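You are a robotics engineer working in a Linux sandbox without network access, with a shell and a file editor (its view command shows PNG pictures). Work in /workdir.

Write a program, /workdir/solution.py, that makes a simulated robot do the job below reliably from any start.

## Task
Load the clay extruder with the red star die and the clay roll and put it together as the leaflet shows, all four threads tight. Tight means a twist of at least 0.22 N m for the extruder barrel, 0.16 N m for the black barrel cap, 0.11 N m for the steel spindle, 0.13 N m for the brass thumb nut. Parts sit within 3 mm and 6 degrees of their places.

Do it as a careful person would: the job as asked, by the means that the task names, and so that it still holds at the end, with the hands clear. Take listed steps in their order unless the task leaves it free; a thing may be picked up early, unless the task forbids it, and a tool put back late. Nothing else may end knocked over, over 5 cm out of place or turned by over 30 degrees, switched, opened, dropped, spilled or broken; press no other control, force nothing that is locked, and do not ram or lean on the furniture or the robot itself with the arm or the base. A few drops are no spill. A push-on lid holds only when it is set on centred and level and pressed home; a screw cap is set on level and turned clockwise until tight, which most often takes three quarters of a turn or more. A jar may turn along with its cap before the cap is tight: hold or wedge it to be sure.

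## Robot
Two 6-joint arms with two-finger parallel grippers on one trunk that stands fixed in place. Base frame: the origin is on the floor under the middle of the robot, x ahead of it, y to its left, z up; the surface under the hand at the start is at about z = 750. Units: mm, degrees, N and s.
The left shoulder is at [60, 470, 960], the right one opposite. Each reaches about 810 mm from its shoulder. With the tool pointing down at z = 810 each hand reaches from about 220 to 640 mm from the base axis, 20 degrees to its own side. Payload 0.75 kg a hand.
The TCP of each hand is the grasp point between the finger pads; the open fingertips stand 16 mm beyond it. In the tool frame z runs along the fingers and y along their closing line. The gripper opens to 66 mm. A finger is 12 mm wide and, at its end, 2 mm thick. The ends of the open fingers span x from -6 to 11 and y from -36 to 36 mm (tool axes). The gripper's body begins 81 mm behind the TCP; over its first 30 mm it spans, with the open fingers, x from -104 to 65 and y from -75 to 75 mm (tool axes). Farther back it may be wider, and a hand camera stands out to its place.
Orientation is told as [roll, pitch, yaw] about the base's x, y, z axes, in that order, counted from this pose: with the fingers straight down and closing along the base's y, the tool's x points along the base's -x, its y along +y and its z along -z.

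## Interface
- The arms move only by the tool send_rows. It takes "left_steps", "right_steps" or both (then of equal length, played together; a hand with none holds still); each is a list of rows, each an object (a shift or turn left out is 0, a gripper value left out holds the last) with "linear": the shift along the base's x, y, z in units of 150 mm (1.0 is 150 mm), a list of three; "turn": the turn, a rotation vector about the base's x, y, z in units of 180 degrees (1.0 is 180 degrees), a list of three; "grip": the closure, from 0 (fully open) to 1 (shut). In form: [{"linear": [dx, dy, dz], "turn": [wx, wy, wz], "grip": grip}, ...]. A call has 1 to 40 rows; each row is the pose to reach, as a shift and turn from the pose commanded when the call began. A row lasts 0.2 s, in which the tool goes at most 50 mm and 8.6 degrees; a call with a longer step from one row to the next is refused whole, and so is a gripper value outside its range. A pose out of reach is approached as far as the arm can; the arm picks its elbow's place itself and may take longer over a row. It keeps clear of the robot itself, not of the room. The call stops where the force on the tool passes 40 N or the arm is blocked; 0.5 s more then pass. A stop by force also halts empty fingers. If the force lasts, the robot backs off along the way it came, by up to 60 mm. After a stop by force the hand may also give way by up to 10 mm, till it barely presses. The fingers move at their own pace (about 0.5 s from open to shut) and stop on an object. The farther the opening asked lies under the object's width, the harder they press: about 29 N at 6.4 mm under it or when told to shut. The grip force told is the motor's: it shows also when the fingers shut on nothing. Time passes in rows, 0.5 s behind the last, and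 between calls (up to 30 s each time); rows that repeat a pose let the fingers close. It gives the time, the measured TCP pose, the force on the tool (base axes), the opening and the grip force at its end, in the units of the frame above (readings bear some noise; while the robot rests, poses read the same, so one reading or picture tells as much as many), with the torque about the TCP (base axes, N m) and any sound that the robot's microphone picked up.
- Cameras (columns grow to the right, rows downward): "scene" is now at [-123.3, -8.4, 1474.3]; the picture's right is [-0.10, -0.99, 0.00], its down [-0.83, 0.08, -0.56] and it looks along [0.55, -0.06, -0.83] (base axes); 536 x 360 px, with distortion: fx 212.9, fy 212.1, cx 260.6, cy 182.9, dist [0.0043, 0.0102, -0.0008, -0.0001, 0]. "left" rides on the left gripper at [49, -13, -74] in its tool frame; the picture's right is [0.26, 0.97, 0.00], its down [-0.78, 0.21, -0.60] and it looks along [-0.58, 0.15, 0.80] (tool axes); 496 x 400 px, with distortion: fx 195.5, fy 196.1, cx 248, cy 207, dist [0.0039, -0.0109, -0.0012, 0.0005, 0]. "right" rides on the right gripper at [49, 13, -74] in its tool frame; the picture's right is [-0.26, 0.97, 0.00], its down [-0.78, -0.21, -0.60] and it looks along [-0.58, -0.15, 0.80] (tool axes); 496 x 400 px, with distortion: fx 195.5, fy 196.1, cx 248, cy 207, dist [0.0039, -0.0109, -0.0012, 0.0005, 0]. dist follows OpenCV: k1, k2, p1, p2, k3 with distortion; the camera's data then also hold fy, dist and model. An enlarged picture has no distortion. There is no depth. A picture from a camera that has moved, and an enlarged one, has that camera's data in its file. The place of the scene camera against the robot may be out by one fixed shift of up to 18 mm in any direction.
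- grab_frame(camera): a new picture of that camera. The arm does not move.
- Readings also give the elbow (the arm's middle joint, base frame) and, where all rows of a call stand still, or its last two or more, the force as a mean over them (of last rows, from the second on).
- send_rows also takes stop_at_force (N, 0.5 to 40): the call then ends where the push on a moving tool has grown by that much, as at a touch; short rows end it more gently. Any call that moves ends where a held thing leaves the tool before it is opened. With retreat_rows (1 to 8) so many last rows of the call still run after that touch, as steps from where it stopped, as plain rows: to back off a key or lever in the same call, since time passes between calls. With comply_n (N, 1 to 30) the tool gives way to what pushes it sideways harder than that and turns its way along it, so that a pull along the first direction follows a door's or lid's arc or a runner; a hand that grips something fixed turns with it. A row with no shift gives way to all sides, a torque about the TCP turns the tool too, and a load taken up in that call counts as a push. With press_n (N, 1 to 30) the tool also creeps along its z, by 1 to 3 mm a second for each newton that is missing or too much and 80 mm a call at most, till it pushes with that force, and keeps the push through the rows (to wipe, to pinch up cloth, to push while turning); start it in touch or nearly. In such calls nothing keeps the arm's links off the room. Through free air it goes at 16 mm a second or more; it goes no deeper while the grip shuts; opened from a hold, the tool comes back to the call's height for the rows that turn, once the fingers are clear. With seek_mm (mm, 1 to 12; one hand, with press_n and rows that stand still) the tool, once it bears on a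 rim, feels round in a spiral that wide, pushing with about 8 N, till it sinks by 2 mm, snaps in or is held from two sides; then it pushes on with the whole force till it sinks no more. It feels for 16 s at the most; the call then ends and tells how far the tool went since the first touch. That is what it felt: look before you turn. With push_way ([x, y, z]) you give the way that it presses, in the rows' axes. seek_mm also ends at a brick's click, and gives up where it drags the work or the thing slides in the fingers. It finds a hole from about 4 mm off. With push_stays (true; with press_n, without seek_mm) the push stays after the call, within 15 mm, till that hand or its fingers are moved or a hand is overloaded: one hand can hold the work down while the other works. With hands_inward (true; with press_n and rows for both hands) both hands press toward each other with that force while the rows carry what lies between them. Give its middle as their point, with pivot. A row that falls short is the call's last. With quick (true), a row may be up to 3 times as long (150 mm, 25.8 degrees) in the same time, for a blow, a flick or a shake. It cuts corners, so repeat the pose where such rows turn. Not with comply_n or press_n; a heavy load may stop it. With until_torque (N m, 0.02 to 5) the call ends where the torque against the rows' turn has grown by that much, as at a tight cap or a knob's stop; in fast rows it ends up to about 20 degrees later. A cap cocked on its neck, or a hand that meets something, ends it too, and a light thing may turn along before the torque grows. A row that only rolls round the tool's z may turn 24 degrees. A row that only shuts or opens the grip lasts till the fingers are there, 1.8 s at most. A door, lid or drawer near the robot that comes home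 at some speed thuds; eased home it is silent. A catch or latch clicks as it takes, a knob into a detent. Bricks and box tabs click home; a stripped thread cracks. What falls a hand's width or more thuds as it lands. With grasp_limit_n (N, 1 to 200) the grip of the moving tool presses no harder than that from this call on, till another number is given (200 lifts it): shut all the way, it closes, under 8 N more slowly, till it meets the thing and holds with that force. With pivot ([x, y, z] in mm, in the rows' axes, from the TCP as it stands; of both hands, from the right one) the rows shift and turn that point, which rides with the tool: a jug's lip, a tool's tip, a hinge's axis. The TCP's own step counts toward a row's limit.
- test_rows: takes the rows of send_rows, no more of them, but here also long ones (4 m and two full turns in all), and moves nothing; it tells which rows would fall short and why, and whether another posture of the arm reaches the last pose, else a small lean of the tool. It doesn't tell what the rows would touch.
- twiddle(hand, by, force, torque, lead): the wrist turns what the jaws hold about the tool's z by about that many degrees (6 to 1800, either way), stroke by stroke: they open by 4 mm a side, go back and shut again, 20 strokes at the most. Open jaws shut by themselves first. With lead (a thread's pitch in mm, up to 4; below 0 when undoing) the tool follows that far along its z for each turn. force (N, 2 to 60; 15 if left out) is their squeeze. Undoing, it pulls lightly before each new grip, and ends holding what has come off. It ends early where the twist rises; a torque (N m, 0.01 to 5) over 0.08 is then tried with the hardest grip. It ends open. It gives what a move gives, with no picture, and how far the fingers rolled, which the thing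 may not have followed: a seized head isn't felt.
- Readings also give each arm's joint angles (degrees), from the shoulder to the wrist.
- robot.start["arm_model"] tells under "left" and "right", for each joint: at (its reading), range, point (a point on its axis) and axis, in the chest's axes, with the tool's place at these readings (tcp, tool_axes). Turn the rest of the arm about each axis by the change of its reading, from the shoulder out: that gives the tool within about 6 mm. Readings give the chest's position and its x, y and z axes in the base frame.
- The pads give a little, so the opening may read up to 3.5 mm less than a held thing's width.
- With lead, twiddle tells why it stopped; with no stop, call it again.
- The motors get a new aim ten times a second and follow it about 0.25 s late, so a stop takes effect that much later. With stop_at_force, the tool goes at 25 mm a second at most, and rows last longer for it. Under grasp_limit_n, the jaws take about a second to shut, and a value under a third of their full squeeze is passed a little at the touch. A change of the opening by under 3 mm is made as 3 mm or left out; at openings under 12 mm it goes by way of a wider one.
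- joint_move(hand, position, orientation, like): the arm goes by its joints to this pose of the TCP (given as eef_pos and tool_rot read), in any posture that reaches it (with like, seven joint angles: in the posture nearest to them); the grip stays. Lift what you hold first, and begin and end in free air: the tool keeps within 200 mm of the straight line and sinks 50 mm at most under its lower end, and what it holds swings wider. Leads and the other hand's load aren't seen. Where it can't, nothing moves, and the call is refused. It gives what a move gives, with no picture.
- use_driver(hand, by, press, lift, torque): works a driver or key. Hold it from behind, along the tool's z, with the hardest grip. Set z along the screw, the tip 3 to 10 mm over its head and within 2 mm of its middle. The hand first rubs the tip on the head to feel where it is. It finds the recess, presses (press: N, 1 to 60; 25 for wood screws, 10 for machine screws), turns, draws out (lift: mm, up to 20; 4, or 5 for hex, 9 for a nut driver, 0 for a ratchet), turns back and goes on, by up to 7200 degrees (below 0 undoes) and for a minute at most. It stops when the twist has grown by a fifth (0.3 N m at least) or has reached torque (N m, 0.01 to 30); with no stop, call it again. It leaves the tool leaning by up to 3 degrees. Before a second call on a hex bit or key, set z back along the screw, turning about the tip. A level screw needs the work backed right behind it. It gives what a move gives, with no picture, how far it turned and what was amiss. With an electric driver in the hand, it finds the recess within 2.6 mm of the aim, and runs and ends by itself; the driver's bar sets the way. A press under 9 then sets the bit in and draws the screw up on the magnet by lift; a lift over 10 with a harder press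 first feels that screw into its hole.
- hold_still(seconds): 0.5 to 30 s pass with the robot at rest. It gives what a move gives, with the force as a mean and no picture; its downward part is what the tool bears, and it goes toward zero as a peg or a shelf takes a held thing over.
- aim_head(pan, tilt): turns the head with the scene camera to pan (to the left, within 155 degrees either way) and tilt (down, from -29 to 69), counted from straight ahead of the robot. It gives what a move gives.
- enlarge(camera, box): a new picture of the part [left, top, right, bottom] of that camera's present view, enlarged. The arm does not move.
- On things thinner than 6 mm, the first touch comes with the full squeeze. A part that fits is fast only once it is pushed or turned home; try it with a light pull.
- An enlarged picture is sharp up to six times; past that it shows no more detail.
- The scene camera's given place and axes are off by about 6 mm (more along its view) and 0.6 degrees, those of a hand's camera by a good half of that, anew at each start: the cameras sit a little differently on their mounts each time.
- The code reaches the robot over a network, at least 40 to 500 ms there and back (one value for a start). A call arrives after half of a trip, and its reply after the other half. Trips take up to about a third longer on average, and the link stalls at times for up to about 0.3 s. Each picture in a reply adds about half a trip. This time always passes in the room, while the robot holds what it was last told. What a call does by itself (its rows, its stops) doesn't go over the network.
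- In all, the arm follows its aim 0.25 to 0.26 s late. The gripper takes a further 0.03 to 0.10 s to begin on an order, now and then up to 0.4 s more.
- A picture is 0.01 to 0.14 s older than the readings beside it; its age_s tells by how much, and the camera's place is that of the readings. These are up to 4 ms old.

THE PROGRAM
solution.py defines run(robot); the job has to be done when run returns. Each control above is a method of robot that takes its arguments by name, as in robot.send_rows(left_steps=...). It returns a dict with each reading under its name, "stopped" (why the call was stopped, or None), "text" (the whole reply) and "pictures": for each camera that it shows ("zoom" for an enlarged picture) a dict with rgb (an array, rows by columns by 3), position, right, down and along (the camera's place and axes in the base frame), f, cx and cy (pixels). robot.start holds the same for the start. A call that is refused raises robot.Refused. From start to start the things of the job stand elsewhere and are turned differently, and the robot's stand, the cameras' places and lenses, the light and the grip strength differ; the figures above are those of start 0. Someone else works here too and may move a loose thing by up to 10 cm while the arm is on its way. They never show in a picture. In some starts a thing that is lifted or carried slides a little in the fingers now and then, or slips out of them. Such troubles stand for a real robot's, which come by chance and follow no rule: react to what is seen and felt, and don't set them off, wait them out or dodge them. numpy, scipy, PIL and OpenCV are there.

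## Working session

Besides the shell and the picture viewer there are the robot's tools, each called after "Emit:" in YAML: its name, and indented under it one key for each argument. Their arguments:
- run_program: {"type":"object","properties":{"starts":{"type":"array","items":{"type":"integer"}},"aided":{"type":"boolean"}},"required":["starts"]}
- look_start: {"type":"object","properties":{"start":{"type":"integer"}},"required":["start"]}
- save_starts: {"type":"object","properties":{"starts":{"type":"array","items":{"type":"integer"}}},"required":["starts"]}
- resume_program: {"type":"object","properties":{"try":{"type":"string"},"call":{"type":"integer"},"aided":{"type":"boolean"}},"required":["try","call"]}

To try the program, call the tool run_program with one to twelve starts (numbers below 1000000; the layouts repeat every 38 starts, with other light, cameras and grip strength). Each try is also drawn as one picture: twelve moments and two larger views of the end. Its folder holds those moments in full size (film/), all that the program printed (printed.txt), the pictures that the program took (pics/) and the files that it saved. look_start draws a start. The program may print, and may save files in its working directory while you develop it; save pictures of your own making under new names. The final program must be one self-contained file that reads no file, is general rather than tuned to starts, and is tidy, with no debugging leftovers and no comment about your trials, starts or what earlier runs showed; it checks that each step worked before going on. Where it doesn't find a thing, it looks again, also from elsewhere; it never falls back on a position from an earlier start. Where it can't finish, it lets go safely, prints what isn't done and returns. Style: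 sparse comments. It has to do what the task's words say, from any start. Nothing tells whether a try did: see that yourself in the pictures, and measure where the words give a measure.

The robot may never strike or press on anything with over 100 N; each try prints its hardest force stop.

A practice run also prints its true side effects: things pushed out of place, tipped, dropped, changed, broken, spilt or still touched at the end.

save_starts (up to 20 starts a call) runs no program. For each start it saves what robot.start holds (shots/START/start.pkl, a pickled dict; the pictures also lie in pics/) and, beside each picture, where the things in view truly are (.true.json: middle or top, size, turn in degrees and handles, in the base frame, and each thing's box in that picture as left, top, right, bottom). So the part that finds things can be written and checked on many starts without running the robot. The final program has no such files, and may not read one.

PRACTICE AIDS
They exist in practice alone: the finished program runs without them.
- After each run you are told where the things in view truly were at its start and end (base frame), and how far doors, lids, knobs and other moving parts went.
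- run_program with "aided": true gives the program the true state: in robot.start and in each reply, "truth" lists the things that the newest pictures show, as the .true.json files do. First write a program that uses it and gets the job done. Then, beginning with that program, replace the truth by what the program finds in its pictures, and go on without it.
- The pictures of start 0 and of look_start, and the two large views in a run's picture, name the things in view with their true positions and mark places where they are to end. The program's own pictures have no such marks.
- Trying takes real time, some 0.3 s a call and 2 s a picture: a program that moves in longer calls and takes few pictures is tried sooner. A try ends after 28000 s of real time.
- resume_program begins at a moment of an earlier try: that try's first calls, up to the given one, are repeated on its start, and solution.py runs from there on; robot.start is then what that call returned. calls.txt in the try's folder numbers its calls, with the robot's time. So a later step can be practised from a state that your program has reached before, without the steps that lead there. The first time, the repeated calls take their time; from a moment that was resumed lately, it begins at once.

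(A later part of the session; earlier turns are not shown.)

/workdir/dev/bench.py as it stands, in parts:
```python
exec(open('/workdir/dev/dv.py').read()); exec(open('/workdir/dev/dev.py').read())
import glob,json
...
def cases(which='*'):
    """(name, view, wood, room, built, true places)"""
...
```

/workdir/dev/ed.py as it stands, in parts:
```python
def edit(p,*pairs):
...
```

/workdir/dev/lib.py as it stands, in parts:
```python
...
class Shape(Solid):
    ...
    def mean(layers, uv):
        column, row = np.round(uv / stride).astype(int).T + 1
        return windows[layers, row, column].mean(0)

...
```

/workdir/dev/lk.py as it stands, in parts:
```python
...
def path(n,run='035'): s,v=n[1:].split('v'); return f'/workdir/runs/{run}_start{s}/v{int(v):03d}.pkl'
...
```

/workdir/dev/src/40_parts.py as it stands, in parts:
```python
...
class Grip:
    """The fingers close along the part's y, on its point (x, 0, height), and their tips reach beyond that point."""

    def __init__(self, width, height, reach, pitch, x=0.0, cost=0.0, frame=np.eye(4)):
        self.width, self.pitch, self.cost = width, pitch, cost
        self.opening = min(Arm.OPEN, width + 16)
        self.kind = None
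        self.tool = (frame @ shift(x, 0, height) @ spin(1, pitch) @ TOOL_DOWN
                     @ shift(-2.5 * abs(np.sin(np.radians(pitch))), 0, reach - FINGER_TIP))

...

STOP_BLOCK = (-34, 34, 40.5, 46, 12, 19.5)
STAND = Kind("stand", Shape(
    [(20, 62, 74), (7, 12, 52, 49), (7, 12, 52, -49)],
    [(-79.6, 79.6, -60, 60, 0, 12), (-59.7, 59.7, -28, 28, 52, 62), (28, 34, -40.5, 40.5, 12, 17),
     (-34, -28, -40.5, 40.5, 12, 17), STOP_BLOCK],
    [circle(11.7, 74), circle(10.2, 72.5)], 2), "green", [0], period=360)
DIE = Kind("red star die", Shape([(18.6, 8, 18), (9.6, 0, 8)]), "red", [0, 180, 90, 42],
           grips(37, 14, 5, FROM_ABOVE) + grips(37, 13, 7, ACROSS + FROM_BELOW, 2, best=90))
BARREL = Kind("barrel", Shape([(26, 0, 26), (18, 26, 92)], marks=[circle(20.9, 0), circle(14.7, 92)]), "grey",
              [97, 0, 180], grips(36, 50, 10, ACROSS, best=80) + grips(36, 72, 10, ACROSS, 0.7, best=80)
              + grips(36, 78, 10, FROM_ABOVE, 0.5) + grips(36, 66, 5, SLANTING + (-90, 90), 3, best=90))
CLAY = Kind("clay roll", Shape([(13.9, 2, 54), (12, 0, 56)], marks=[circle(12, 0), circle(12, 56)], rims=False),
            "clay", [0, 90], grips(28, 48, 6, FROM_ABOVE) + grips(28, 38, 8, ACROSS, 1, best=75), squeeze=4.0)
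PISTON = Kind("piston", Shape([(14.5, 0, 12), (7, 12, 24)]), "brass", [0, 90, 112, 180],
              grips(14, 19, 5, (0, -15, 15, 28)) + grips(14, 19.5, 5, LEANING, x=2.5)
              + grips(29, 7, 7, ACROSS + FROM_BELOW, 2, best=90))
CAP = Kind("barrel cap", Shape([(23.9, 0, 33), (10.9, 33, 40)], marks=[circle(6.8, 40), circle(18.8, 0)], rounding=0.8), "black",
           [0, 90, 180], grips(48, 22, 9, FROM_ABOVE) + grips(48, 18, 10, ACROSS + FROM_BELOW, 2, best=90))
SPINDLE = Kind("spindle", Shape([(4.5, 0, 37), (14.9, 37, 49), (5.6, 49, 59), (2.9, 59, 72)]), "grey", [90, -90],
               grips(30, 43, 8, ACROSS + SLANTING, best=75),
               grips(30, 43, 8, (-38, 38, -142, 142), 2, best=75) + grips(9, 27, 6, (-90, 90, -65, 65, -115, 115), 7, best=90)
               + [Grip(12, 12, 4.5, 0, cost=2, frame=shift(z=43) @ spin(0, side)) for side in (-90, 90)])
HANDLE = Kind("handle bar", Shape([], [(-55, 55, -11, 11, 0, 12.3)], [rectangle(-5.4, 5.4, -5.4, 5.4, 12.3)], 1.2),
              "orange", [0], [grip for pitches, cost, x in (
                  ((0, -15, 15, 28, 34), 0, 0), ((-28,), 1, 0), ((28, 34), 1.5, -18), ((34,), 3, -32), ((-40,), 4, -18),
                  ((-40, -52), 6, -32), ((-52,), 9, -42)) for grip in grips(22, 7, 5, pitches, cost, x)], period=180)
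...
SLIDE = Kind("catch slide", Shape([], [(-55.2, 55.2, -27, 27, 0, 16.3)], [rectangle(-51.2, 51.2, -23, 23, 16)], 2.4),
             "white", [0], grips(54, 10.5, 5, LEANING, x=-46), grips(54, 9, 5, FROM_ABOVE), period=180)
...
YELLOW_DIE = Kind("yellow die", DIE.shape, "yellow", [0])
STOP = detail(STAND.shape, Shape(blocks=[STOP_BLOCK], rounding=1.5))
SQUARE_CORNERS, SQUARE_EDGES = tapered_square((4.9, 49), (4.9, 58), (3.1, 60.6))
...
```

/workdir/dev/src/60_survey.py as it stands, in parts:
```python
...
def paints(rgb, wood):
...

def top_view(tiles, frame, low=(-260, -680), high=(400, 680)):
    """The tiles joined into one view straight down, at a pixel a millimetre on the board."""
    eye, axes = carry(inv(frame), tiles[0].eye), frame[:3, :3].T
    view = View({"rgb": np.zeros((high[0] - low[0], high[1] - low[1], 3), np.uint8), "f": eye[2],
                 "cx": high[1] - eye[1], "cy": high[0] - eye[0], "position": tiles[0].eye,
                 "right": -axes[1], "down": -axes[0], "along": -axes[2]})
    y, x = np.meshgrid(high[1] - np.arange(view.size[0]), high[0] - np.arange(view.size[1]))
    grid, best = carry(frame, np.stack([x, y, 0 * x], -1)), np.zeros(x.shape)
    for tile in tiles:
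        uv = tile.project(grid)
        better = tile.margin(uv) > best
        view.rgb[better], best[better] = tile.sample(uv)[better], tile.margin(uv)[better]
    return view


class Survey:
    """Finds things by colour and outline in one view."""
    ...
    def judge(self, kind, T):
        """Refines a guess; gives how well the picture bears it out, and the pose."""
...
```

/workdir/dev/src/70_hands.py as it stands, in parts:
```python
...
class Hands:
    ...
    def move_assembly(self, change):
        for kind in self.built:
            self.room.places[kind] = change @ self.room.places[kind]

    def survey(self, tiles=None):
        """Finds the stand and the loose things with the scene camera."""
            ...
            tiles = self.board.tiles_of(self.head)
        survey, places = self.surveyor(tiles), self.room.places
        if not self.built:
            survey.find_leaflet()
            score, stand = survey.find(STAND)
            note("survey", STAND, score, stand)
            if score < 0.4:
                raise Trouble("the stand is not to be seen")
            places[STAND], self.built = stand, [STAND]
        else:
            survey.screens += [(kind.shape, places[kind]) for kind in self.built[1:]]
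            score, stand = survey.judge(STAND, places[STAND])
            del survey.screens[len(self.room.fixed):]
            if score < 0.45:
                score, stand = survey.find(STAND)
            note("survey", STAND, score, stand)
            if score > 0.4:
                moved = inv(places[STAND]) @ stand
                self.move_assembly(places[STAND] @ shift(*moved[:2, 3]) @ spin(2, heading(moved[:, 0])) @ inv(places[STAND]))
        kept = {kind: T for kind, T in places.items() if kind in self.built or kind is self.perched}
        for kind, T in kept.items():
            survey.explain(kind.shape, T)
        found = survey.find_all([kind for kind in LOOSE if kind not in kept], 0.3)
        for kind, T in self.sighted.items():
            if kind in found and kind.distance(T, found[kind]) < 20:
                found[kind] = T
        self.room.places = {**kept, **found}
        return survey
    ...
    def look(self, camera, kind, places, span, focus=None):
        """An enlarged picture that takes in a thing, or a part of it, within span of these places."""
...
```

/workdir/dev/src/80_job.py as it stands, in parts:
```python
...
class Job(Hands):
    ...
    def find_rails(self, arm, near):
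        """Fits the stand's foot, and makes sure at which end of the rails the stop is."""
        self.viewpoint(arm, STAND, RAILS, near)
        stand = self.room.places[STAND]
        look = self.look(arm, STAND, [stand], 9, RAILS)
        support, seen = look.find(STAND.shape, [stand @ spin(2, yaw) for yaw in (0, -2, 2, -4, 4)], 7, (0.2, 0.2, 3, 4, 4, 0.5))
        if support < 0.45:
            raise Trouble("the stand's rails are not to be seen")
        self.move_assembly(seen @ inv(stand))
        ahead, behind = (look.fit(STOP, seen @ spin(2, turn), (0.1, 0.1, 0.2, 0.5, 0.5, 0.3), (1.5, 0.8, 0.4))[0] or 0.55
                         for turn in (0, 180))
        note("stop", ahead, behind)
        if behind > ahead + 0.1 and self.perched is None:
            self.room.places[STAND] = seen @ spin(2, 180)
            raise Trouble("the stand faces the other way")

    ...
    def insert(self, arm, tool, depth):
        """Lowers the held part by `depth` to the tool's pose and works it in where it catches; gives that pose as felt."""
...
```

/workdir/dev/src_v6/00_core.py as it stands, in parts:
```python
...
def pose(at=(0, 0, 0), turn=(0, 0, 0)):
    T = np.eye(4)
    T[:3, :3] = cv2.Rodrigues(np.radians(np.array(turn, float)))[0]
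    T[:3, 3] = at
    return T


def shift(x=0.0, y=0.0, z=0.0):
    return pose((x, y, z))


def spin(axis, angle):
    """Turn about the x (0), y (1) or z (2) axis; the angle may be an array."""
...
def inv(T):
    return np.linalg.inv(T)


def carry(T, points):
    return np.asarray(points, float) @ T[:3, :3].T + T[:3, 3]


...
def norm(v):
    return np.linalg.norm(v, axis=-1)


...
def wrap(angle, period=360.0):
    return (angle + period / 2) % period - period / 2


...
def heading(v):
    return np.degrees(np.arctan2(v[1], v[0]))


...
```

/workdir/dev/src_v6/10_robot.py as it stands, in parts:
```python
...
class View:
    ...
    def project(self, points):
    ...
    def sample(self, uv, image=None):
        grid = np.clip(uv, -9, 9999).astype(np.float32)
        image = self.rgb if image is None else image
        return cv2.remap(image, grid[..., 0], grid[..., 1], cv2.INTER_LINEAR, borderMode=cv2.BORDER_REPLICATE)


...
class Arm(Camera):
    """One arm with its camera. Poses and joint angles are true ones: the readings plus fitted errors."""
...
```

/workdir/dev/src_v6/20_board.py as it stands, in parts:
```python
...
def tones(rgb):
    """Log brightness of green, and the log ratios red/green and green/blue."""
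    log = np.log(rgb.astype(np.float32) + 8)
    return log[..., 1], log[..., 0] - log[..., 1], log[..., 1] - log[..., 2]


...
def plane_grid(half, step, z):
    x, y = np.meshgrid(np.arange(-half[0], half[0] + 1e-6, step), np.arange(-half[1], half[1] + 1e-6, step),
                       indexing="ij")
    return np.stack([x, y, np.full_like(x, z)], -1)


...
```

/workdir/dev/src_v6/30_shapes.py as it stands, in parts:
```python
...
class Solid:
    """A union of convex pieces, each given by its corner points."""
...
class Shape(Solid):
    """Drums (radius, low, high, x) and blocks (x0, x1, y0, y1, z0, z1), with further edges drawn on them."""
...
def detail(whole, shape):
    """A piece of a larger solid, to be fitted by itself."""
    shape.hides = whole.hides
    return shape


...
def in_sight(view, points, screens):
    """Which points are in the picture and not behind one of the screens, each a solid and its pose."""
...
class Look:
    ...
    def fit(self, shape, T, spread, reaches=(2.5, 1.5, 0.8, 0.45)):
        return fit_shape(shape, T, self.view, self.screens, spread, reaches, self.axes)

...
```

```bash
cd /workdir/dev; cat > /tmp/e.py <<'E'
import sys; sys.path.insert(0,'/workdir/dev')
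from ed import edit
edit('40_parts.py',
('''STOP_BLOCK = (-34, 34, 40.5, 46, 12, 19.5)
''',''),
('(-34, -28, -40.5, 40.5, 12, 17), STOP_BLOCK],','(-34, -28, -40.5, 40.5, 12, 17), (-34, 34, 40.5, 46, 12, 19.5)],'),
('STOP = detail(STAND.shape, Shape(blocks=[STOP_BLOCK], rounding=1.5))','BRIDGE = Solid([STAND.shape.pieces[k] for k in (0, 1, 2, 4)])'),
('cost=0.0, frame=np.eye(4)):','cost=0.0, frame=np.eye(4), play=16):'),
('min(Arm.OPEN, width + 16)','min(Arm.OPEN, width + play)'),
('Grip(12, 12, 4.5, 0, cost=2, frame=shift(z=43) @ spin(0, side))','Grip(12, 12, 3, 0, cost=2, frame=shift(z=43) @ spin(0, side), play=30)'))
edit('60_survey.py',
('''def top_view(''','''def faces_back(view, screens, stand):
    """Whether the dark face of the stop is at the wrong end of the rails, or is missing at the right one."""
    evidence = 0.0
    for sign, T in ((1, stand), (-1, stand @ spin(2, 180))):
        eye = carry(inv(T), view.eye) - (0, 43, 12)
        bands = [carry(T @ pose((0, 43.2 + 2.7 * np.sign(eye[1]), z), (90, 0, 0)), plane_grid((22, 1.5), 1.0, 0.0))
                 for z in (8.5, 15.5)]
        if abs(eye[1]) > 0.3 * norm(eye) and in_sight(view, np.reshape(bands, (-1, 3)), screens + [(BRIDGE, T)]).mean() > 0.7:
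            floor, face = (np.median(tones(view.sample(view.project(band)))[0]) for band in bands)
            evidence += sign * (floor - face - 0.35)
    note("stop", evidence)
    return evidence < -0.05


def top_view('''))
edit('70_hands.py',
('''            places[STAND], self.built = stand, [STAND]
''','''            places[STAND], self.built = stand @ spin(2, 180 * faces_back(survey.view, [], stand)), [STAND]
'''),
('''                self.move_assembly(places[STAND] @ shift(*moved[:2, 3]) @ spin(2, heading(moved[:, 0])) @ inv(places[STAND]))
''','''                moved = shift(*moved[:2, 3]) @ spin(2, wrap(heading(moved[:, 0]), 180))
                self.move_assembly(places[STAND] @ moved @ inv(places[STAND]))
'''))
edit('80_job.py',
(('        ahead, behind = (look.fit(STOP','            self.room.places[STAND] = seen @ spin(2, 180)'),'''        if self.perched is None and faces_back(look.view, look.screens, seen):
'''))
E
python3 /tmp/e.py; cat > /tmp/col.py <<'E'
__name__='x'
exec(open('/workdir/dev/bench.py').read())
ev=[]
def note(*a):
    if a[0]=='stop': ev.append(a[1])
for name,view,wood,room,built,true in cases('first'):
    sv=Survey(room,view,wood); o=[]
    for k in (STAND,BARREL,SPINDLE,SLIDE,CAP,PISTON,DIE,CLAY,HANDLE,YELLOW_DIE):
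        if k not in true: o.append(' '*11); continue
        T=true[k]; skin=carry(T,k.shape.skin); uv=view.project(skin)[None]
        sc,T2=sv.judge(k,T)
        o.append(f"{k.name.split()[-1][:3]}{sc:.2f}/{view.sample(uv,sv.paints[k.colour]).mean():.2f}")
        if k is STAND: faces_back(view,[],T2)
    print(name[:11].ljust(11),wood.astype(int),np.round(tones(wood)[1:],2),f'{ev[-1]:.2f}',*o)
E
python3 /tmp/col.py | sed 's/0\././g'
```

```text
012_start0  [211 165 110] [.24 .38] .35 sta.84/.88 bar.89/.87 spi.36/.70 sli.88/.89 cap.89/.70 pis.67/.93 die.96/1.00 rol1.00/1.00 bar.99/.97 die.98/1.00
012_start1  [202 159 105] [.23 .39] .35 sta.84/.87 bar.89/.82 spi.24/.39 sli.74/.86 cap.89/.70 pis.82/.99 die.98/.99 rol.98/.98 bar.86/.96 die.98/1.00
012_start11 [208 157  98] [.27 .44] .32 sta.76/.84 bar.79/.70 spi.76/.55 sli.69/.81 cap.82/.64 pis.86/1.00 die1.00/.89 rol.98/.98 bar.68/.68 die.98/.99
012_start13 [208 165 112] [.22 .37] .33 sta.89/.86 bar.78/.73 spi.89/.71 sli1.00/.88 cap.89/.71 pis.93/.99 die1.00/.85 rol.98/.99 bar.87/.98 die1.00/1.00
012_start16 [183 139  91] [.26 .4 ] .35 sta.85/.87 bar.95/.74 spi.92/.78 sli.72/.81 cap.86/.69 pis.85/.99 die.97/.99 rol.98/.95 bar.95/.98 die.95/1.00
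012_start18 [211 163 108] [.25 .39] .39 sta.67/.64 bar.77/.80 spi.69/.78 sli.71/.78 cap.85/.78 pis.59/.50 die1.00/.91 rol.92/.69 bar.69/.82 die.98/.99
012_start2  [203 161 104] [.22 .41] .33 sta.88/.87 bar.92/.74 spi.84/.80 sli.67/.79 cap.88/.73 pis.81/.99 die1.00/.87 rol.98/.96 bar.70/.94 die.98/1.00
012_start3  [183 148 100] [.2  .37] .34 sta.85/.86 bar.89/.78 spi.78/.64 sli.96/.82 cap.51/.32 pis.88/.99 die.98/.77 rol.95/.97 bar.99/.96 die.98/1.00
012_start4  [233 177 114] [.26 .42] .34 sta.88/.87 bar.59/.43 spi.44/.56 sli.92/.82 cap.85/.69 pis.75/.90 die1.00/.81 rol.85/.65 bar.74/.96 die.85/.99
012_start7  [198 156 105] [.23 .37] .13 sta.90/.88 bar.90/.79 spi.80/.57 sli.68/.94 cap.92/.76 pis.91/.99 die.98/.94 rol.96/.95 bar.88/.93 die.98/1.00
012_start8  [239 196 132] [.19 .38] .34 sta.85/.84 bar.83/.81 spi.29/.54 sli.67/.85 cap.58/.75 pis.83/.85 die1.00/.86 rol.96/.84 bar.75/.91 die.98/1.00
012_start9  [203 163 118] [.21 .31] .34 sta.83/.87 bar.77/.69 spi.78/.64 sli.59/.86 cap.71/.64 pis.88/1.00 die.98/.84 rol.96/.97 bar.71/.92 die1.00/1.00
030_start6/ [175 141  94] [.21 .38] .34 sta.86/.87 bar.84/.89 spi.82/.88 sli.93/.87 cap.83/.77 pis1.00/1.00 die1.00/.81 rol.97/.99 bar.95/.95 die1.00/1.00
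031_start11 [208 157  98] [.27 .44] .31 sta.75/.84 bar.79/.70 spi.76/.55 sli.70/.81 cap.84/.64 pis.85/1.00 die1.00/.89 rol.98/.98 bar.70/.69 die1.00/.99
031_start2/ [204 162 105] [.22 .41] .34 sta.89/.87 bar.91/.74 spi.88/.80 sli.67/.79 cap.88/.73 pis.80/.99 die1.00/.88 rol1.00/.95 bar.70/.95 die.98/1.00
031_start6/ [175 141  94] [.21 .38] .34 sta.86/.87 bar.84/.89 spi.82/.88 sli.93/.87 cap.83/.77 pis1.00/1.00 die1.00/.81 rol.97/.99 bar.95/.95 die1.00/1.00
032_start1/ [202 159 105] [.23 .39] .35 sta.85/.87 bar.87/.83 spi.29/.40 sli.73/.85 cap.84/.69 pis.84/.99 die.97/1.00 rol.96/.98 bar.86/.96 die1.00/1.00
032_start2/ [204 161 105] [.23 .4 ] .33 sta.89/.87 bar.92/.75 spi.81/.79 sli.68/.78 cap.88/.74 pis.81/1.00 die1.00/.88 rol.95/.95 bar.72/.96 die.98/1.00
032_start6/ [177 143  96] [.2  .37] .34 sta.86/.87 bar.85/.88 spi.84/.88 sli.96/.88 cap.81/.78 pis.94/1.00 die1.00/.81 rol.97/.98 bar.96/.95 die.99/1.00
032_start8/ [239 196 132] [.19 .38] .34 sta.84/.85 bar.84/.81 spi.31/.54 sli.67/.84 cap.60/.75 pis.87/.99 die1.00/.85 rol.96/.84 bar.74/.90 die.98/1.00
033_start0/ [211 166 111] [.23 .38] .35 sta.84/.88 bar.90/.87 spi.35/.69 sli.88/.89 cap.89/.71 pis.68/.93 die.96/.99 rol1.00/1.00 bar.99/.98 die.98/1.00
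033_start1/ [203 160 106] [.23 .39] .35 sta.84/.87 bar.89/.82 spi.25/.39 sli.74/.84 cap.87/.70 pis.85/.99 die.98/.99 rol.98/.98 bar.86/.97 die.98/1.00
033_start11 [207 156  98] [.27 .44] .31 sta.74/.84 bar.77/.71 spi.75/.51 sli.73/.80 cap.81/.61 pis.85/1.00 die1.00/.89 rol1.00/.98 bar.70/.72 die1.00/.99
033_start2/ [204 161 105] [.23 .4 ] .34 sta.89/.87 bar.92/.74 spi.86/.78 sli.69/.78 cap.87/.73 pis.85/.99 die1.00/.87 rol.98/.94 bar.72/.96 die.98/1.00
033_start6/ [177 143  96] [.2  .37] .34 sta.86/.87 bar.86/.88 spi.84/.88 sli.96/.88 cap.82/.78 pis.96/1.00 die1.00/.81 rol.98/.98 bar.96/.94 die.99/1.00
033_start8/ [239 196 132] [.19 .38] .35 sta.85/.85 bar.84/.82 spi.29/.53 sli.67/.84 cap.58/.75 pis.85/.87 die1.00/.86 rol.96/.83 bar.77/.90 die.98/1.00
034_start0/ [211 166 111] [.23 .38] .35 sta.84/.87 bar.89/.87 spi.37/.69 sli.89/.89 cap.89/.71 pis.68/.93 die.96/.99 rol1.00/1.00 bar.99/.98 die.98/1.00
034_start1/ [203 160 106] [.23 .39] .34 sta.85/.88 bar.90/.81 spi.28/.40 sli.74/.85 cap.84/.68 pis.84/.99 die.97/1.00 rol.96/.98 bar.87/.96 die.98/1.00
034_start11 [207 156  98] [.27 .44] .31 sta.74/.84 bar.77/.71 spi.75/.51 sli.73/.80 cap.81/.61 pis.85/1.00 die1.00/.89 rol1.00/.98 bar.70/.72 die1.00/.99
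034_start12 [208 176 122] [.16 .35] .34 sta.86/.86 bar.66/.61 spi.69/.69 sli.68/.77 cap.86/.77 pis.84/1.00 die.98/.81 rol.98/.99 bar.54/.35 die1.00/1.00
034_start16 [183 138  90] [.27 .4 ] .34 sta.84/.87 bar.95/.72 spi.88/.77 sli.72/.81 cap.82/.70 pis.86/.99 die.93/.99 rol.96/.97 bar.96/.98 die.97/1.00
034_start2/ [204 161 105] [.23 .4 ] .34 sta.89/.88 bar.92/.74 spi.84/.78 sli.69/.78 cap.88/.73 pis.85/.99 die1.00/.87 rol.98/.94 bar.72/.96 die.98/1.00
034_start3/ [184 148 100] [.21 .37] .34 sta.85/.86 bar.88/.78 spi.77/.66 sli.97/.80 cap.50/.29 pis.86/1.00 die.98/.76 rol.93/.98 bar1.00/.97 die.95/1.00
034_start4/ [233 177 114] [.26 .42] .34 sta.85/.87 bar.60/.44 spi.45/.54 sli.92/.82 cap.82/.66 pis.69/.91 die1.00/.81 rol.83/.61 bar.76/.95 die.83/.99
034_start5/ [174 136  94] [.23 .34] .35 sta.85/.85 bar.88/.83 spi.73/.67 sli.99/.79 cap.89/.78 pis.93/.97 die.98/.79 rol.98/.99 bar.73/.95 die.97/1.00
034_start6/ [175 141  94] [.21 .38] .34 sta.85/.87 bar.85/.90 spi.82/.88 sli.93/.87 cap.83/.77 pis1.00/1.00 die1.00/.81 rol.97/.99 bar.95/.96 die1.00/1.00
034_start7/ [200 158 107] [.23 .37] .14 sta.90/.88 bar.92/.79 spi.66/.57 sli.68/.94 cap.93/.75 pis.94/.99 die1.00/.93 rol.96/.96 bar.91/.93 die.98/1.00
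034_start8/ [239 196 132] [.19 .38] .35 sta.86/.84 bar.85/.81 spi.32/.53 sli.67/.84 cap.60/.75 pis.84/.86 die1.00/.87 rol.96/.83 bar.75/.91 die.98/1.00
035_start0/ [211 166 111] [.23 .38] .35 sta.84/.87 bar.89/.87 spi.37/.69 sli.90/.89 cap.90/.71 pis.67/.93 die.96/.99 rol1.00/1.00 bar.99/.98 die.98/1.00
035_start10 [180 146  99] [.2  .36] .35 sta.86/.88 bar.86/.81 spi.65/.74 sli.66/.78 cap.88/.71 pis.58/.92 die1.00/.93 rol.95/.97 bar.79/.94 die.98/1.00
035_start13 [209 165 112] [.23 .37] .33 sta.89/.86 bar.77/.72 spi.90/.71 sli1.00/.88 cap.86/.70 pis.95/.99 die1.00/.85 rol.98/.99 bar.87/.98 die1.00/1.00
035_start16 [183 138  90] [.27 .4 ] .34 sta.84/.87 bar.95/.72 spi.88/.76 sli.72/.81 cap.81/.69 pis.84/.99 die.93/.99 rol.96/.97 bar.96/.98 die.98/1.00
035_start17 [165 131  89] [.22 .36] .34 sta.93/.88 bar.68/.85 spi.57/.55 sli.80/.81 cap.93/.75 pis.93/.99 die.98/.87 rol.97/.96 bar.95/.94 die.98/1.00
035_start18 [212 164 108] [.25 .39] .39 sta.67/.63 bar.76/.80 spi.70/.80 sli.71/.78 cap.86/.78 pis.59/.50 die1.00/.91 rol.95/.71 bar.69/.78 die.98/.98
035_start19 [195 153 104] [.23 .36] .34 sta.86/.88 bar.78/.78 spi.74/.80 sli.91/.84 cap.83/.64 pis.96/.97 die.98/.77 rol.89/.93 bar.70/.98 die.98/1.00
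035_start4/ [233 177 114] [.26 .42] .34 sta.88/.87 bar.59/.43 spi.44/.56 sli.92/.82 cap.85/.68 pis.76/.90 die1.00/.81 rol.85/.65 bar.76/.96 die.85/.99
035_start5/ [174 136  94] [.23 .34] .35 sta.85/.85 bar.89/.83 spi.73/.67 sli.99/.79 cap.88/.78 pis.93/.97 die.98/.79 rol.98/1.00 bar.73/.95 die.97/1.00
035_start6/ [175 141  94] [.21 .38] .34 sta.86/.87 bar.83/.90 spi.82/.87 sli.93/.87 cap.83/.77 pis1.00/1.00 die1.00/.81 rol.97/.99 bar.95/.96 die1.00/1.00
035_start7/ [200 158 107] [.23 .37] .14 sta.89/.88 bar.92/.79 spi.62/.57 sli.68/.94 cap.93/.76 pis.94/.99 die1.00/.93 rol.96/.96 bar.91/.93 die.98/1.00
035_start9/ [204 163 118] [.21 .31] .34 sta.84/.87 bar.77/.69 spi.76/.64 sli.59/.86 cap.70/.62 pis.88/1.00 die.98/.84 rol.96/.98 bar.73/.92 die1.00/1.00
036_start1/ [203 160 106] [.23 .39] .35 sta.85/.87 bar.89/.81 spi.24/.39 sli.74/.84 cap.88/.70 pis.85/.99 die.98/.99 rol.98/.98 bar.86/.97 die.98/1.00
036_start11 [207 156  98] [.27 .44] .31 sta.72/.84 bar.75/.71 spi.74/.53 sli.68/.80 cap.83/.61 pis.89/1.00 die1.00/.90 rol.98/.98 bar.72/.73 die1.00/.99
036_start12 [208 176 122] [.16 .35] .34 sta.86/.87 bar.65/.60 spi.71/.69 sli.68/.77 cap.85/.78 pis.90/1.00 die.98/.80 rol.98/.99 bar.55/.38 die.98/1.00
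036_start14 [199 159 111] [.21 .34] .34 sta.84/.87 bar.93/.82 spi.77/.68 sli1.00/.84 cap.91/.76 pis.80/.99 die1.00/.89 rol.93/.97 bar.94/.78 die.98/1.00
036_start16 [186 141  92] [.26 .4 ] .34 sta.85/.87 bar.95/.73 spi.88/.75 sli.72/.81 cap.81/.68 pis.81/.99 die.94/.99 rol.95/.94 bar.96/.98 die.97/1.00
036_start18 [213 165 108] [.24 .4 ] .39 sta.66/.62 bar.78/.81 spi.70/.80 sli.71/.78 cap.85/.78 pis.56/.50 die1.00/.91 rol.98/.74 bar.72/.68 die.99/.98
036_start2/ [204 162 105] [.22 .41] .34 sta.89/.87 bar.92/.74 spi.86/.78 sli.67/.78 cap.89/.75 pis.84/.98 die1.00/.88 rol.98/.96 bar.73/.95 die.98/1.00
036_start3/ [184 148 100] [.21 .37] .34 sta.85/.86 bar.87/.78 spi.77/.66 sli.98/.80 cap.50/.29 pis.86/1.00 die.98/.76 rol.93/.97 bar1.00/.97 die.96/1.00
036_start4/ [233 177 114] [.26 .42] .34 sta.85/.87 bar.61/.44 spi.44/.54 sli.92/.82 cap.82/.66 pis.69/.91 die1.00/.81 rol.84/.61 bar.76/.95 die.84/.99
036_start7/ [200 158 107] [.23 .37] .14 sta.88/.88 bar.91/.79 spi.65/.57 sli.68/.94 cap.92/.75 pis.94/.99 die.95/.93 rol.93/.96 bar.89/.92 die.98/1.00
036_start8/ [239 196 132] [.19 .38] .35 sta.85/.85 bar.84/.81 spi.29/.53 sli.67/.84 cap.59/.75 pis.84/.88 die1.00/.86 rol.96/.83 bar.74/.90 die.98/1.00
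036_start9/ [202 162 117] [.21 .31] .35 sta.84/.87 bar.78/.69 spi.70/.65 sli.59/.85 cap.71/.64 pis.82/1.00 die.96/.85 rol.95/.98 bar.71/.92 die.98/1.00
037_start38 [195 152 101] [.24 .38] .30 sta.86/.80 bar.85/.86 spi.34/.69 sli.75/.88 cap.92/.77 pis.67/.95 die.98/1.00 rol1.00/1.00 bar.82/.96 die1.00/1.00
037_start43 [201 158 106] [.23 .38] .33 sta.86/.86 bar.82/.84 spi.77/.69 sli.83/.78 cap.89/.72 pis.95/.94 die1.00/.82 rol.98/.96 bar.88/.87 die1.00/1.00
037_start44 [174 137  93] [.23 .36] .33 sta.88/.84 bar.90/.87 spi.84/.86 sli.90/.83 cap.78/.70 pis.88/.99 die1.00/.82 rol.98/.95 bar.96/.78 die1.00/1.00
037_start45 [178 145 100] [.2  .35] .41 sta.85/.86 bar.89/.73 spi.76/.55 sli.64/.86 cap.90/.74 pis.94/.99 die.96/.91 rol.93/.91 bar.98/.93 die1.00/1.00
037_start47 [195 150  98] [.25 .4 ] .35 sta.77/.68 bar.72/.69 spi.78/.66 sli.97/.87 cap.79/.76 pis.84/.99 die1.00/.86 rol.95/.99 bar.83/.91 die1.00/1.00
037_start48 [190 154 105] [.2  .36] .33 sta.87/.88 bar.86/.82 spi.62/.73 sli.67/.77 cap.92/.74 pis.59/.93 die1.00/.93 rol.98/.96 bar.75/.95 die1.00/1.00
037_start51 [169 126  83] [.28 .39] .34 sta.87/.87 bar.77/.72 spi.91/.72 sli1.00/.89 cap.86/.69 pis.85/1.00 die.95/.84 rol1.00/.96 bar.96/.98 die1.00/1.00
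037_start53 [205 160 101] [.24 .43] .34 sta.86/.87 bar.87/.75 spi.81/.72 sli.66/.87 cap.84/.69 pis.91/.95 die1.00/.78 rol1.00/.94 bar.74/.52 die.98/1.00
037_start54 [191 150  97] [.23 .41] .33 sta.88/.87 bar.93/.70 spi.87/.74 sli.72/.76 cap.85/.69 pis.82/.99 die.98/1.00 rol.99/.75 bar.95/.95 die1.00/1.00
037_start55 [200 155 104] [.24 .38] .35 sta.87/.80 bar.58/.87 spi.56/.56 sli.81/.81 cap.92/.74 pis.64/.51 die1.00/.89 rol.98/.93 bar.97/.85 die.97/1.00
037_start56 [220 170 114] [.25 .38] .31 sta.85/.86 bar.83/.80 spi.81/.77 sli.71/.77 cap.89/.78 pis.60/.52 die1.00/.90 rol.84/.61 bar.91/.97 die1.00/.95
037_start57 [220 165 108] [.28 .4 ] .32 sta.51/.42 bar.57/.47 spi.71/.87 sli.93/.88 cap.84/.70 pis.65/.46 die.34/.13 rol.91/.98 bar.71/.96 die.97/1.00
038_start54 [187 147  95] [.23 .41] .25 sta.74/.82 bar.41/.47 spi.89/.73 sli.73/.76 cap.15/.00 pis.19/.00 die.16/.00 rol.18/.00 bar.96/.96 die1.00/.99
```

```bash
cd /workdir/dev; ls; wc -l src/*.py; cp -r src src_v7; cat src/60_survey.py
```

```text
an4.py
base0.py
bench.py
build.py
crops.py
det.py
dev.py
dims.py
ds.py
dv.py
ed.py
exp.py
exp2.py
exp3.py
fit0.py
hooks.py
kin.py
ksim.py
last.sh
lib.py
lk.py
loc0.py
looks_0.pkl
looks_1.pkl
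low.py
meas.py
mkb.py
mont.py
ortho0.py
par.sh
pic.sh
rl.py
rls.py
s000.pkl
s001.pkl
s002.pkl
s003.pkl
s004.pkl
s005.pkl
s006.pkl
s007.pkl
s008.pkl
s009.pkl
s010.pkl
s011.pkl
s012.pkl
s013.pkl
s014.pkl
s015.pkl
s016.pkl
s017.pkl
s018.pkl
s019.pkl
s020.pkl
s021.pkl
s022.pkl
s023.pkl
s024.pkl
s025.pkl
s026.pkl
s027.pkl
s028.pkl
s029.pkl
s030.pkl
s031.pkl
s032.pkl
s033.pkl
s034.pkl
s035.pkl
s036.pkl
s037.pkl
s038.pkl
s039.pkl
s040.pkl
s041.pkl
s042.pkl
s043.pkl
s044.pkl
s045.pkl
s046.pkl
s047.pkl
s048.pkl
s049.pkl
s050.pkl
s051.pkl
s052.pkl
s053.pkl
s054.pkl
s055.pkl
s056.pkl
s057.pkl
s058.pkl
s059.pkl
s060.pkl
s061.pkl
s062.pkl
s063.pkl
s064.pkl
s065.pkl
s066.pkl
s067.pkl
s068.pkl
s069.pkl
s070.pkl
s071.pkl
s072.pkl
s073.pkl
s074.pkl
sim.py
sq.py
src
src_v1
src_v2
src_v3
src_v4_before
src_v5
src_v6
sum.sh
sup.py
t1.py
t10.py
t11.py
t12.py
t13.py
t14.py
t15.py
t16.py
t2.py
t3.py
t4.py
t5.py
t6.py
t7.py
t8.py
t9.py
v000_survey.jpg
v001_survey.jpg
v002_survey.jpg
v003_survey.jpg
v004_survey.jpg
v005_survey.jpg
v006_survey.jpg
v007_survey.jpg
v008_survey.jpg
v009_survey.jpg
v010_survey.jpg
v011_survey.jpg
v012_survey.jpg
v013_survey.jpg
v014_survey.jpg
v015_survey.jpg
v016_survey.jpg
v017_survey.jpg
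v018_survey.jpg
v019_survey.jpg
v020_survey.jpg
v021_survey.jpg
v022_survey.jpg
v023_survey.jpg
v024_survey.jpg
v025_survey.jpg
v026_survey.jpg
v027_survey.jpg
v028_survey.jpg
v029_survey.jpg
v030_survey.jpg
v031_survey.jpg
v032_survey.jpg
v033_survey.jpg
v034_survey.jpg
v035_survey.jpg
v036_survey.jpg
v037_survey.jpg
v038_survey.jpg
v039_survey.jpg
v040_survey.jpg
v041_survey.jpg
v042_survey.jpg
v043_survey.jpg
v044_survey.jpg
v045_survey.jpg
v046_survey.jpg
v047_survey.jpg
v048_survey.jpg
v049_survey.jpg
v050_survey.jpg
v051_survey.jpg
v052_survey.jpg
v053_survey.jpg
v054_survey.jpg
v055_survey.jpg
v056_survey.jpg
v057_survey.jpg
v058_survey.jpg
v059_survey.jpg
v060_survey.jpg
v061_survey.jpg
v062_survey.jpg
v063_survey.jpg
v064_survey.jpg
v065_survey.jpg
v066_survey.jpg
v067_survey.jpg
v068_survey.jpg
v069_survey.jpg
v070_survey.jpg
v071_survey.jpg
v072_survey.jpg
v073_survey.jpg
v074_survey.jpg
   161 src/00_core.py
   313 src/10_robot.py
   184 src/20_board.py
   264 src/30_shapes.py
   103 src/40_parts.py
   175 src/50_room.py
   163 src/60_survey.py
   411 src/70_hands.py
   476 src/80_job.py
  2250 total


# ---------------------------------------------------------------- finding the things with the scene camera

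def paints(rgb, wood):
    light, red, yellow = (a - b for a, b in zip(tones(cv2.GaussianBlur(rgb, (0, 0), 0.7)), tones(wood)))
    neutral = (yellow < -0.12) & (red > -0.26) & (red < 0.05)
    brass = (yellow > 0.18) & (red < 0.6 * yellow) | (red < -0.1) & (red > -0.33) & (yellow > 0) & (light > 0.1)
    masks = {"green": (red < -0.4) & (yellow > -0.25),
             "red": (red > 0.1) & (yellow < -0.2),
             "clay": (red > 0.13) & (yellow > -0.22) & (yellow < 0.1),
             "orange": (red > 0.12) & (yellow > 0.06) & (red > 0.6 * yellow),
             "brass": brass,
             "yellow": brass | (red < -0.09) & (red > -0.36) & (yellow > -0.14) & (light > -0.5),
             "black": (light < -0.45) & (yellow < -0.05) & (red > -0.27) & (red < 0.05) & (rgb.max(2) > 0),
             "white": neutral & (light > -0.05) | (rgb.min(2) > 225),
             "pale": (yellow < -0.09) & (red > -0.33) & (light > -0.8),
             "paper": (yellow < -0.08) & (red > -0.24) & (light > -0.4),
             "grey": neutral & (light > -1.1),
             "blue": yellow < -0.6}
    return {name: mask.astype(np.float32) for name, mask in masks.items()}


def footprint(view, solid, T, grow=0):
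    mask = np.zeros(view.size[::-1], np.uint8)
    for piece in solid.pieces:
        uv = np.clip(view.project(carry(T, piece)), -9999, 9999)
        cv2.fillConvexPoly(mask, cv2.convexHull(uv.round().astype(np.int32)), 1)
    return cv2.dilate(mask, np.ones((2 * grow + 1,) * 2, np.uint8)) > 0


def faces_back(view, screens, stand):
    """Whether the dark face of the stop is at the wrong end of the rails, or is missing at the right one."""
    evidence = 0.0
    for sign, T in ((1, stand), (-1, stand @ spin(2, 180))):
        eye = carry(inv(T), view.eye) - (0, 43, 12)
        bands = [carry(T @ pose((0, 43.2 + 2.7 * np.sign(eye[1]), z), (90, 0, 0)), plane_grid((22, 1.5), 1.0, 0.0))
                 for z in (8.5, 15.5)]
        if abs(eye[1]) > 0.3 * norm(eye) and in_sight(view, np.reshape(bands, (-1, 3)), screens + [(BRIDGE, T)]).mean() > 0.7:
            floor, face = (np.median(tones(view.sample(view.project(band)))[0]) for band in bands)
            evidence += sign * (floor - face - 0.35)
    note("stop", evidence)
    return evidence < -0.05


def top_view(tiles, frame, low=(-260, -680), high=(400, 680)):
    """The tiles joined into one view straight down, at a pixel a millimetre on the board."""
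    eye, axes = carry(inv(frame), tiles[0].eye), frame[:3, :3].T
    view = View({"rgb": np.zeros((high[0] - low[0], high[1] - low[1], 3), np.uint8), "f": eye[2],
                 "cx": high[1] - eye[1], "cy": high[0] - eye[0], "position": tiles[0].eye,
                 "right": -axes[1], "down": -axes[0], "along": -axes[2]})
    y, x = np.meshgrid(high[1] - np.arange(view.size[0]), high[0] - np.arange(view.size[1]))
    grid, best = carry(frame, np.stack([x, y, 0 * x], -1)), np.zeros(x.shape)
    for tile in tiles:
        uv = tile.project(grid)
        better = tile.margin(uv) > best
        view.rgb[better], best[better] = tile.sample(uv)[better], tile.margin(uv)[better]
    return view


class Survey:
    """Finds things by colour and outline in one view."""

    def __init__(self, room, view, wood):
        self.room, self.view = room, view
        self.paints = paints(view.rgb, wood)
        self.screens, self.scores = [], {}
        v, u = np.indices(view.size[::-1])
        rays = np.dstack([(np.dstack([u, v]) - view.centre) / view.focal, np.ones(u.shape)]) @ view.pose[:3, :3].T
        ground = carry(inv(room.frame), view.eye + rays * (TABLE_Z - view.eye[2]) / np.minimum(rays[..., 2:], -0.01))
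        self.open = (erode(view.rgb.max(2) > 0, 9) & (ground[..., 0] > -200) & (ground[..., 0] < 390)
                     & (np.abs(ground[..., 1]) < np.minimum(650, 630 + ground[..., 0])))
        for solid, T in room.fixed:
            self.explain(solid, T)

    def explain(self, solid, T):
        self.screens.append((solid, T))
        self.open &= ~footprint(self.view, solid, T, 3)
        covered = footprint(self.view, solid, T, 1)
        for paint in self.paints.values():
            paint[covered] = 0

    def find_leaflet(self):
        lean = spin(1, 26)
        poses = [self.room.frame @ pose((225, 0, TABLE_Z - BOARD_Z), (0, 0, yaw)) @ lean for yaw in np.arange(-14, 14.1, 1)]
        found = search(LEAFLET_FOOT, poses, self.view, (), 90, 2, self.paints["paper"])
        place = found[0][1] @ inv(lean)
        self.room.fixed.append((LEAFLET, place))
        self.explain(LEAFLET, place)

    def grounded(self, shape, T):
        """Slides the pose along the line of sight till it rests."""
        ray = carry(T, shape.middle) - self.view.eye
        moves = np.outer(np.arange(-40, 80, 0.5), ray / ray[2])
        return pose(moves[(self.room.clearance(shape, T, moves) > -0.3).argmax()]) @ T

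    def guesses(self, kind, spot, rests):
        poses = kind.lyings(spot, rests)
        return poses + self.room.tipped(filter(kind.upright, poses), spot, min(kind.shape.radius, 30), (-10, 15, 30, 45))

    def judge(self, kind, T):
        """Refines a guess; gives how well the picture bears it out, and the pose."""
        shape, loose = kind.shape, kind is not STAND
        tilt = 8 if loose and self.room.over_edge(carry(T, shape.middle), shape.radius / 1.5) is not None else 0.2
        T = self.grounded(shape, T) if loose else shift(z=BOARD_Z - T[2, 3]) @ T
        support, T = fit_shape(shape, T, self.view, self.screens, (tilt, tilt, 6, 5, 5, 0.3), (4, 2.5, 1.6))
        T = self.grounded(shape, T) if loose else T
        skin = carry(T, shape.skin)
        free = in_sight(self.view, skin, self.screens)
        if free.mean() < 0.25:
            return 0.0, T
        colour = self.view.sample(self.view.project(skin[free])[None], self.paints[kind.colour]).mean()
        body, halo = footprint(self.view, shape, T, 2), footprint(self.view, shape, T, 6)
        spill = self.paints[kind.colour][halo & ~body].mean()
        return support * (0.3 + 0.7 * min(1.3 * colour, 1)) * (1 - spill) * min(free.mean() + 0.4, 1), T

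    def spots(self, kind, count):
        """Middles of clusters of edges, those of the right colour first."""
        size = int(1.4 * kind.shape.radius * pixels_per_mm(self.view, self.room.frame[:3, 3])) | 1
        ways = [cv2.blur(field * (field > 0.3) * self.open, (size, size)) for field in edge_fields(self.view)]
        rounded = sum(ways) - np.abs(sum(way * np.exp(0.25j * np.pi * k) for k, way in enumerate(ways))) / 0.8
        paint = self.paints[kind.colour]
        paint = np.maximum(cv2.blur(paint * self.open, (size, size)) - cv2.blur(paint, (3 * size, size)), 0)
        density = cv2.GaussianBlur(np.sqrt(np.maximum(rounded + 0.2 * sum(ways), 0)) * (paint + 0.06), (0, 0), size / 6)
        for _ in range(count):
            _, peak, _, uv = cv2.minMaxLoc(density)
            if peak < 0.003:
                break
            cv2.circle(density, uv, size, 0, -1)
            ray = self.view.ray(np.array(uv))
            yield self.view.eye + ray * (BOARD_Z + kind.rests[0][2, 3] + (kind.rests[0] @ np.r_[kind.shape.middle, 0])[2]
                                         - self.view.eye[2]) / ray[2]

    def find(self, kind, last=None):
        """(score, pose); the place where the thing was last seen has the benefit of the doubt."""
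        best = (0.0, None) if last is None else self.judge(kind, last)
        if best[0] > 0.55:
            return best[0] + 0.25, best[1]
        for rests, trust in ((kind.rests[:1], 1.0), (kind.rests[1:], 0.88)):
            for spot in self.spots(kind, 6) if rests and best[0] < 0.7 else ():
                found = search(kind.shape, self.guesses(kind, spot, rests), self.view, (), 10 + kind.shape.radius / 3, 2,
                               self.paints[kind.colour])
                judged = [self.judge(kind, T) for _, T in found[:6 if kind is STAND else 3]]
                best = max([best] + [(trust * score, T) for score, T in judged], key=first)
                if best[0] > 0.85:
                    break
        return best

    def find_all(self, kinds, least):
        """Places of these things; the clearest are settled first, so that no spot is taken twice."""
        places = {}
        for wanted in (0.65, least):
            found = {kind: self.find(kind, self.room.places.get(kind)) for kind in kinds if kind not in places}
            while found and max(map(first, found.values())) > wanted:
                kind = max(found, key=lambda kind: found[kind][0])
                note("survey", kind, *found[kind])
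                self.scores[kind], places[kind] = found.pop(kind)
                self.explain(kind.shape, places[kind])
                covered = footprint(self.view, kind.shape, places[kind])
                for other, (_, T) in list(found.items()):
                    if T is not None and (covered & footprint(self.view, other.shape, T)).any():
                        found[other] = self.find(other, T)
        return places
```

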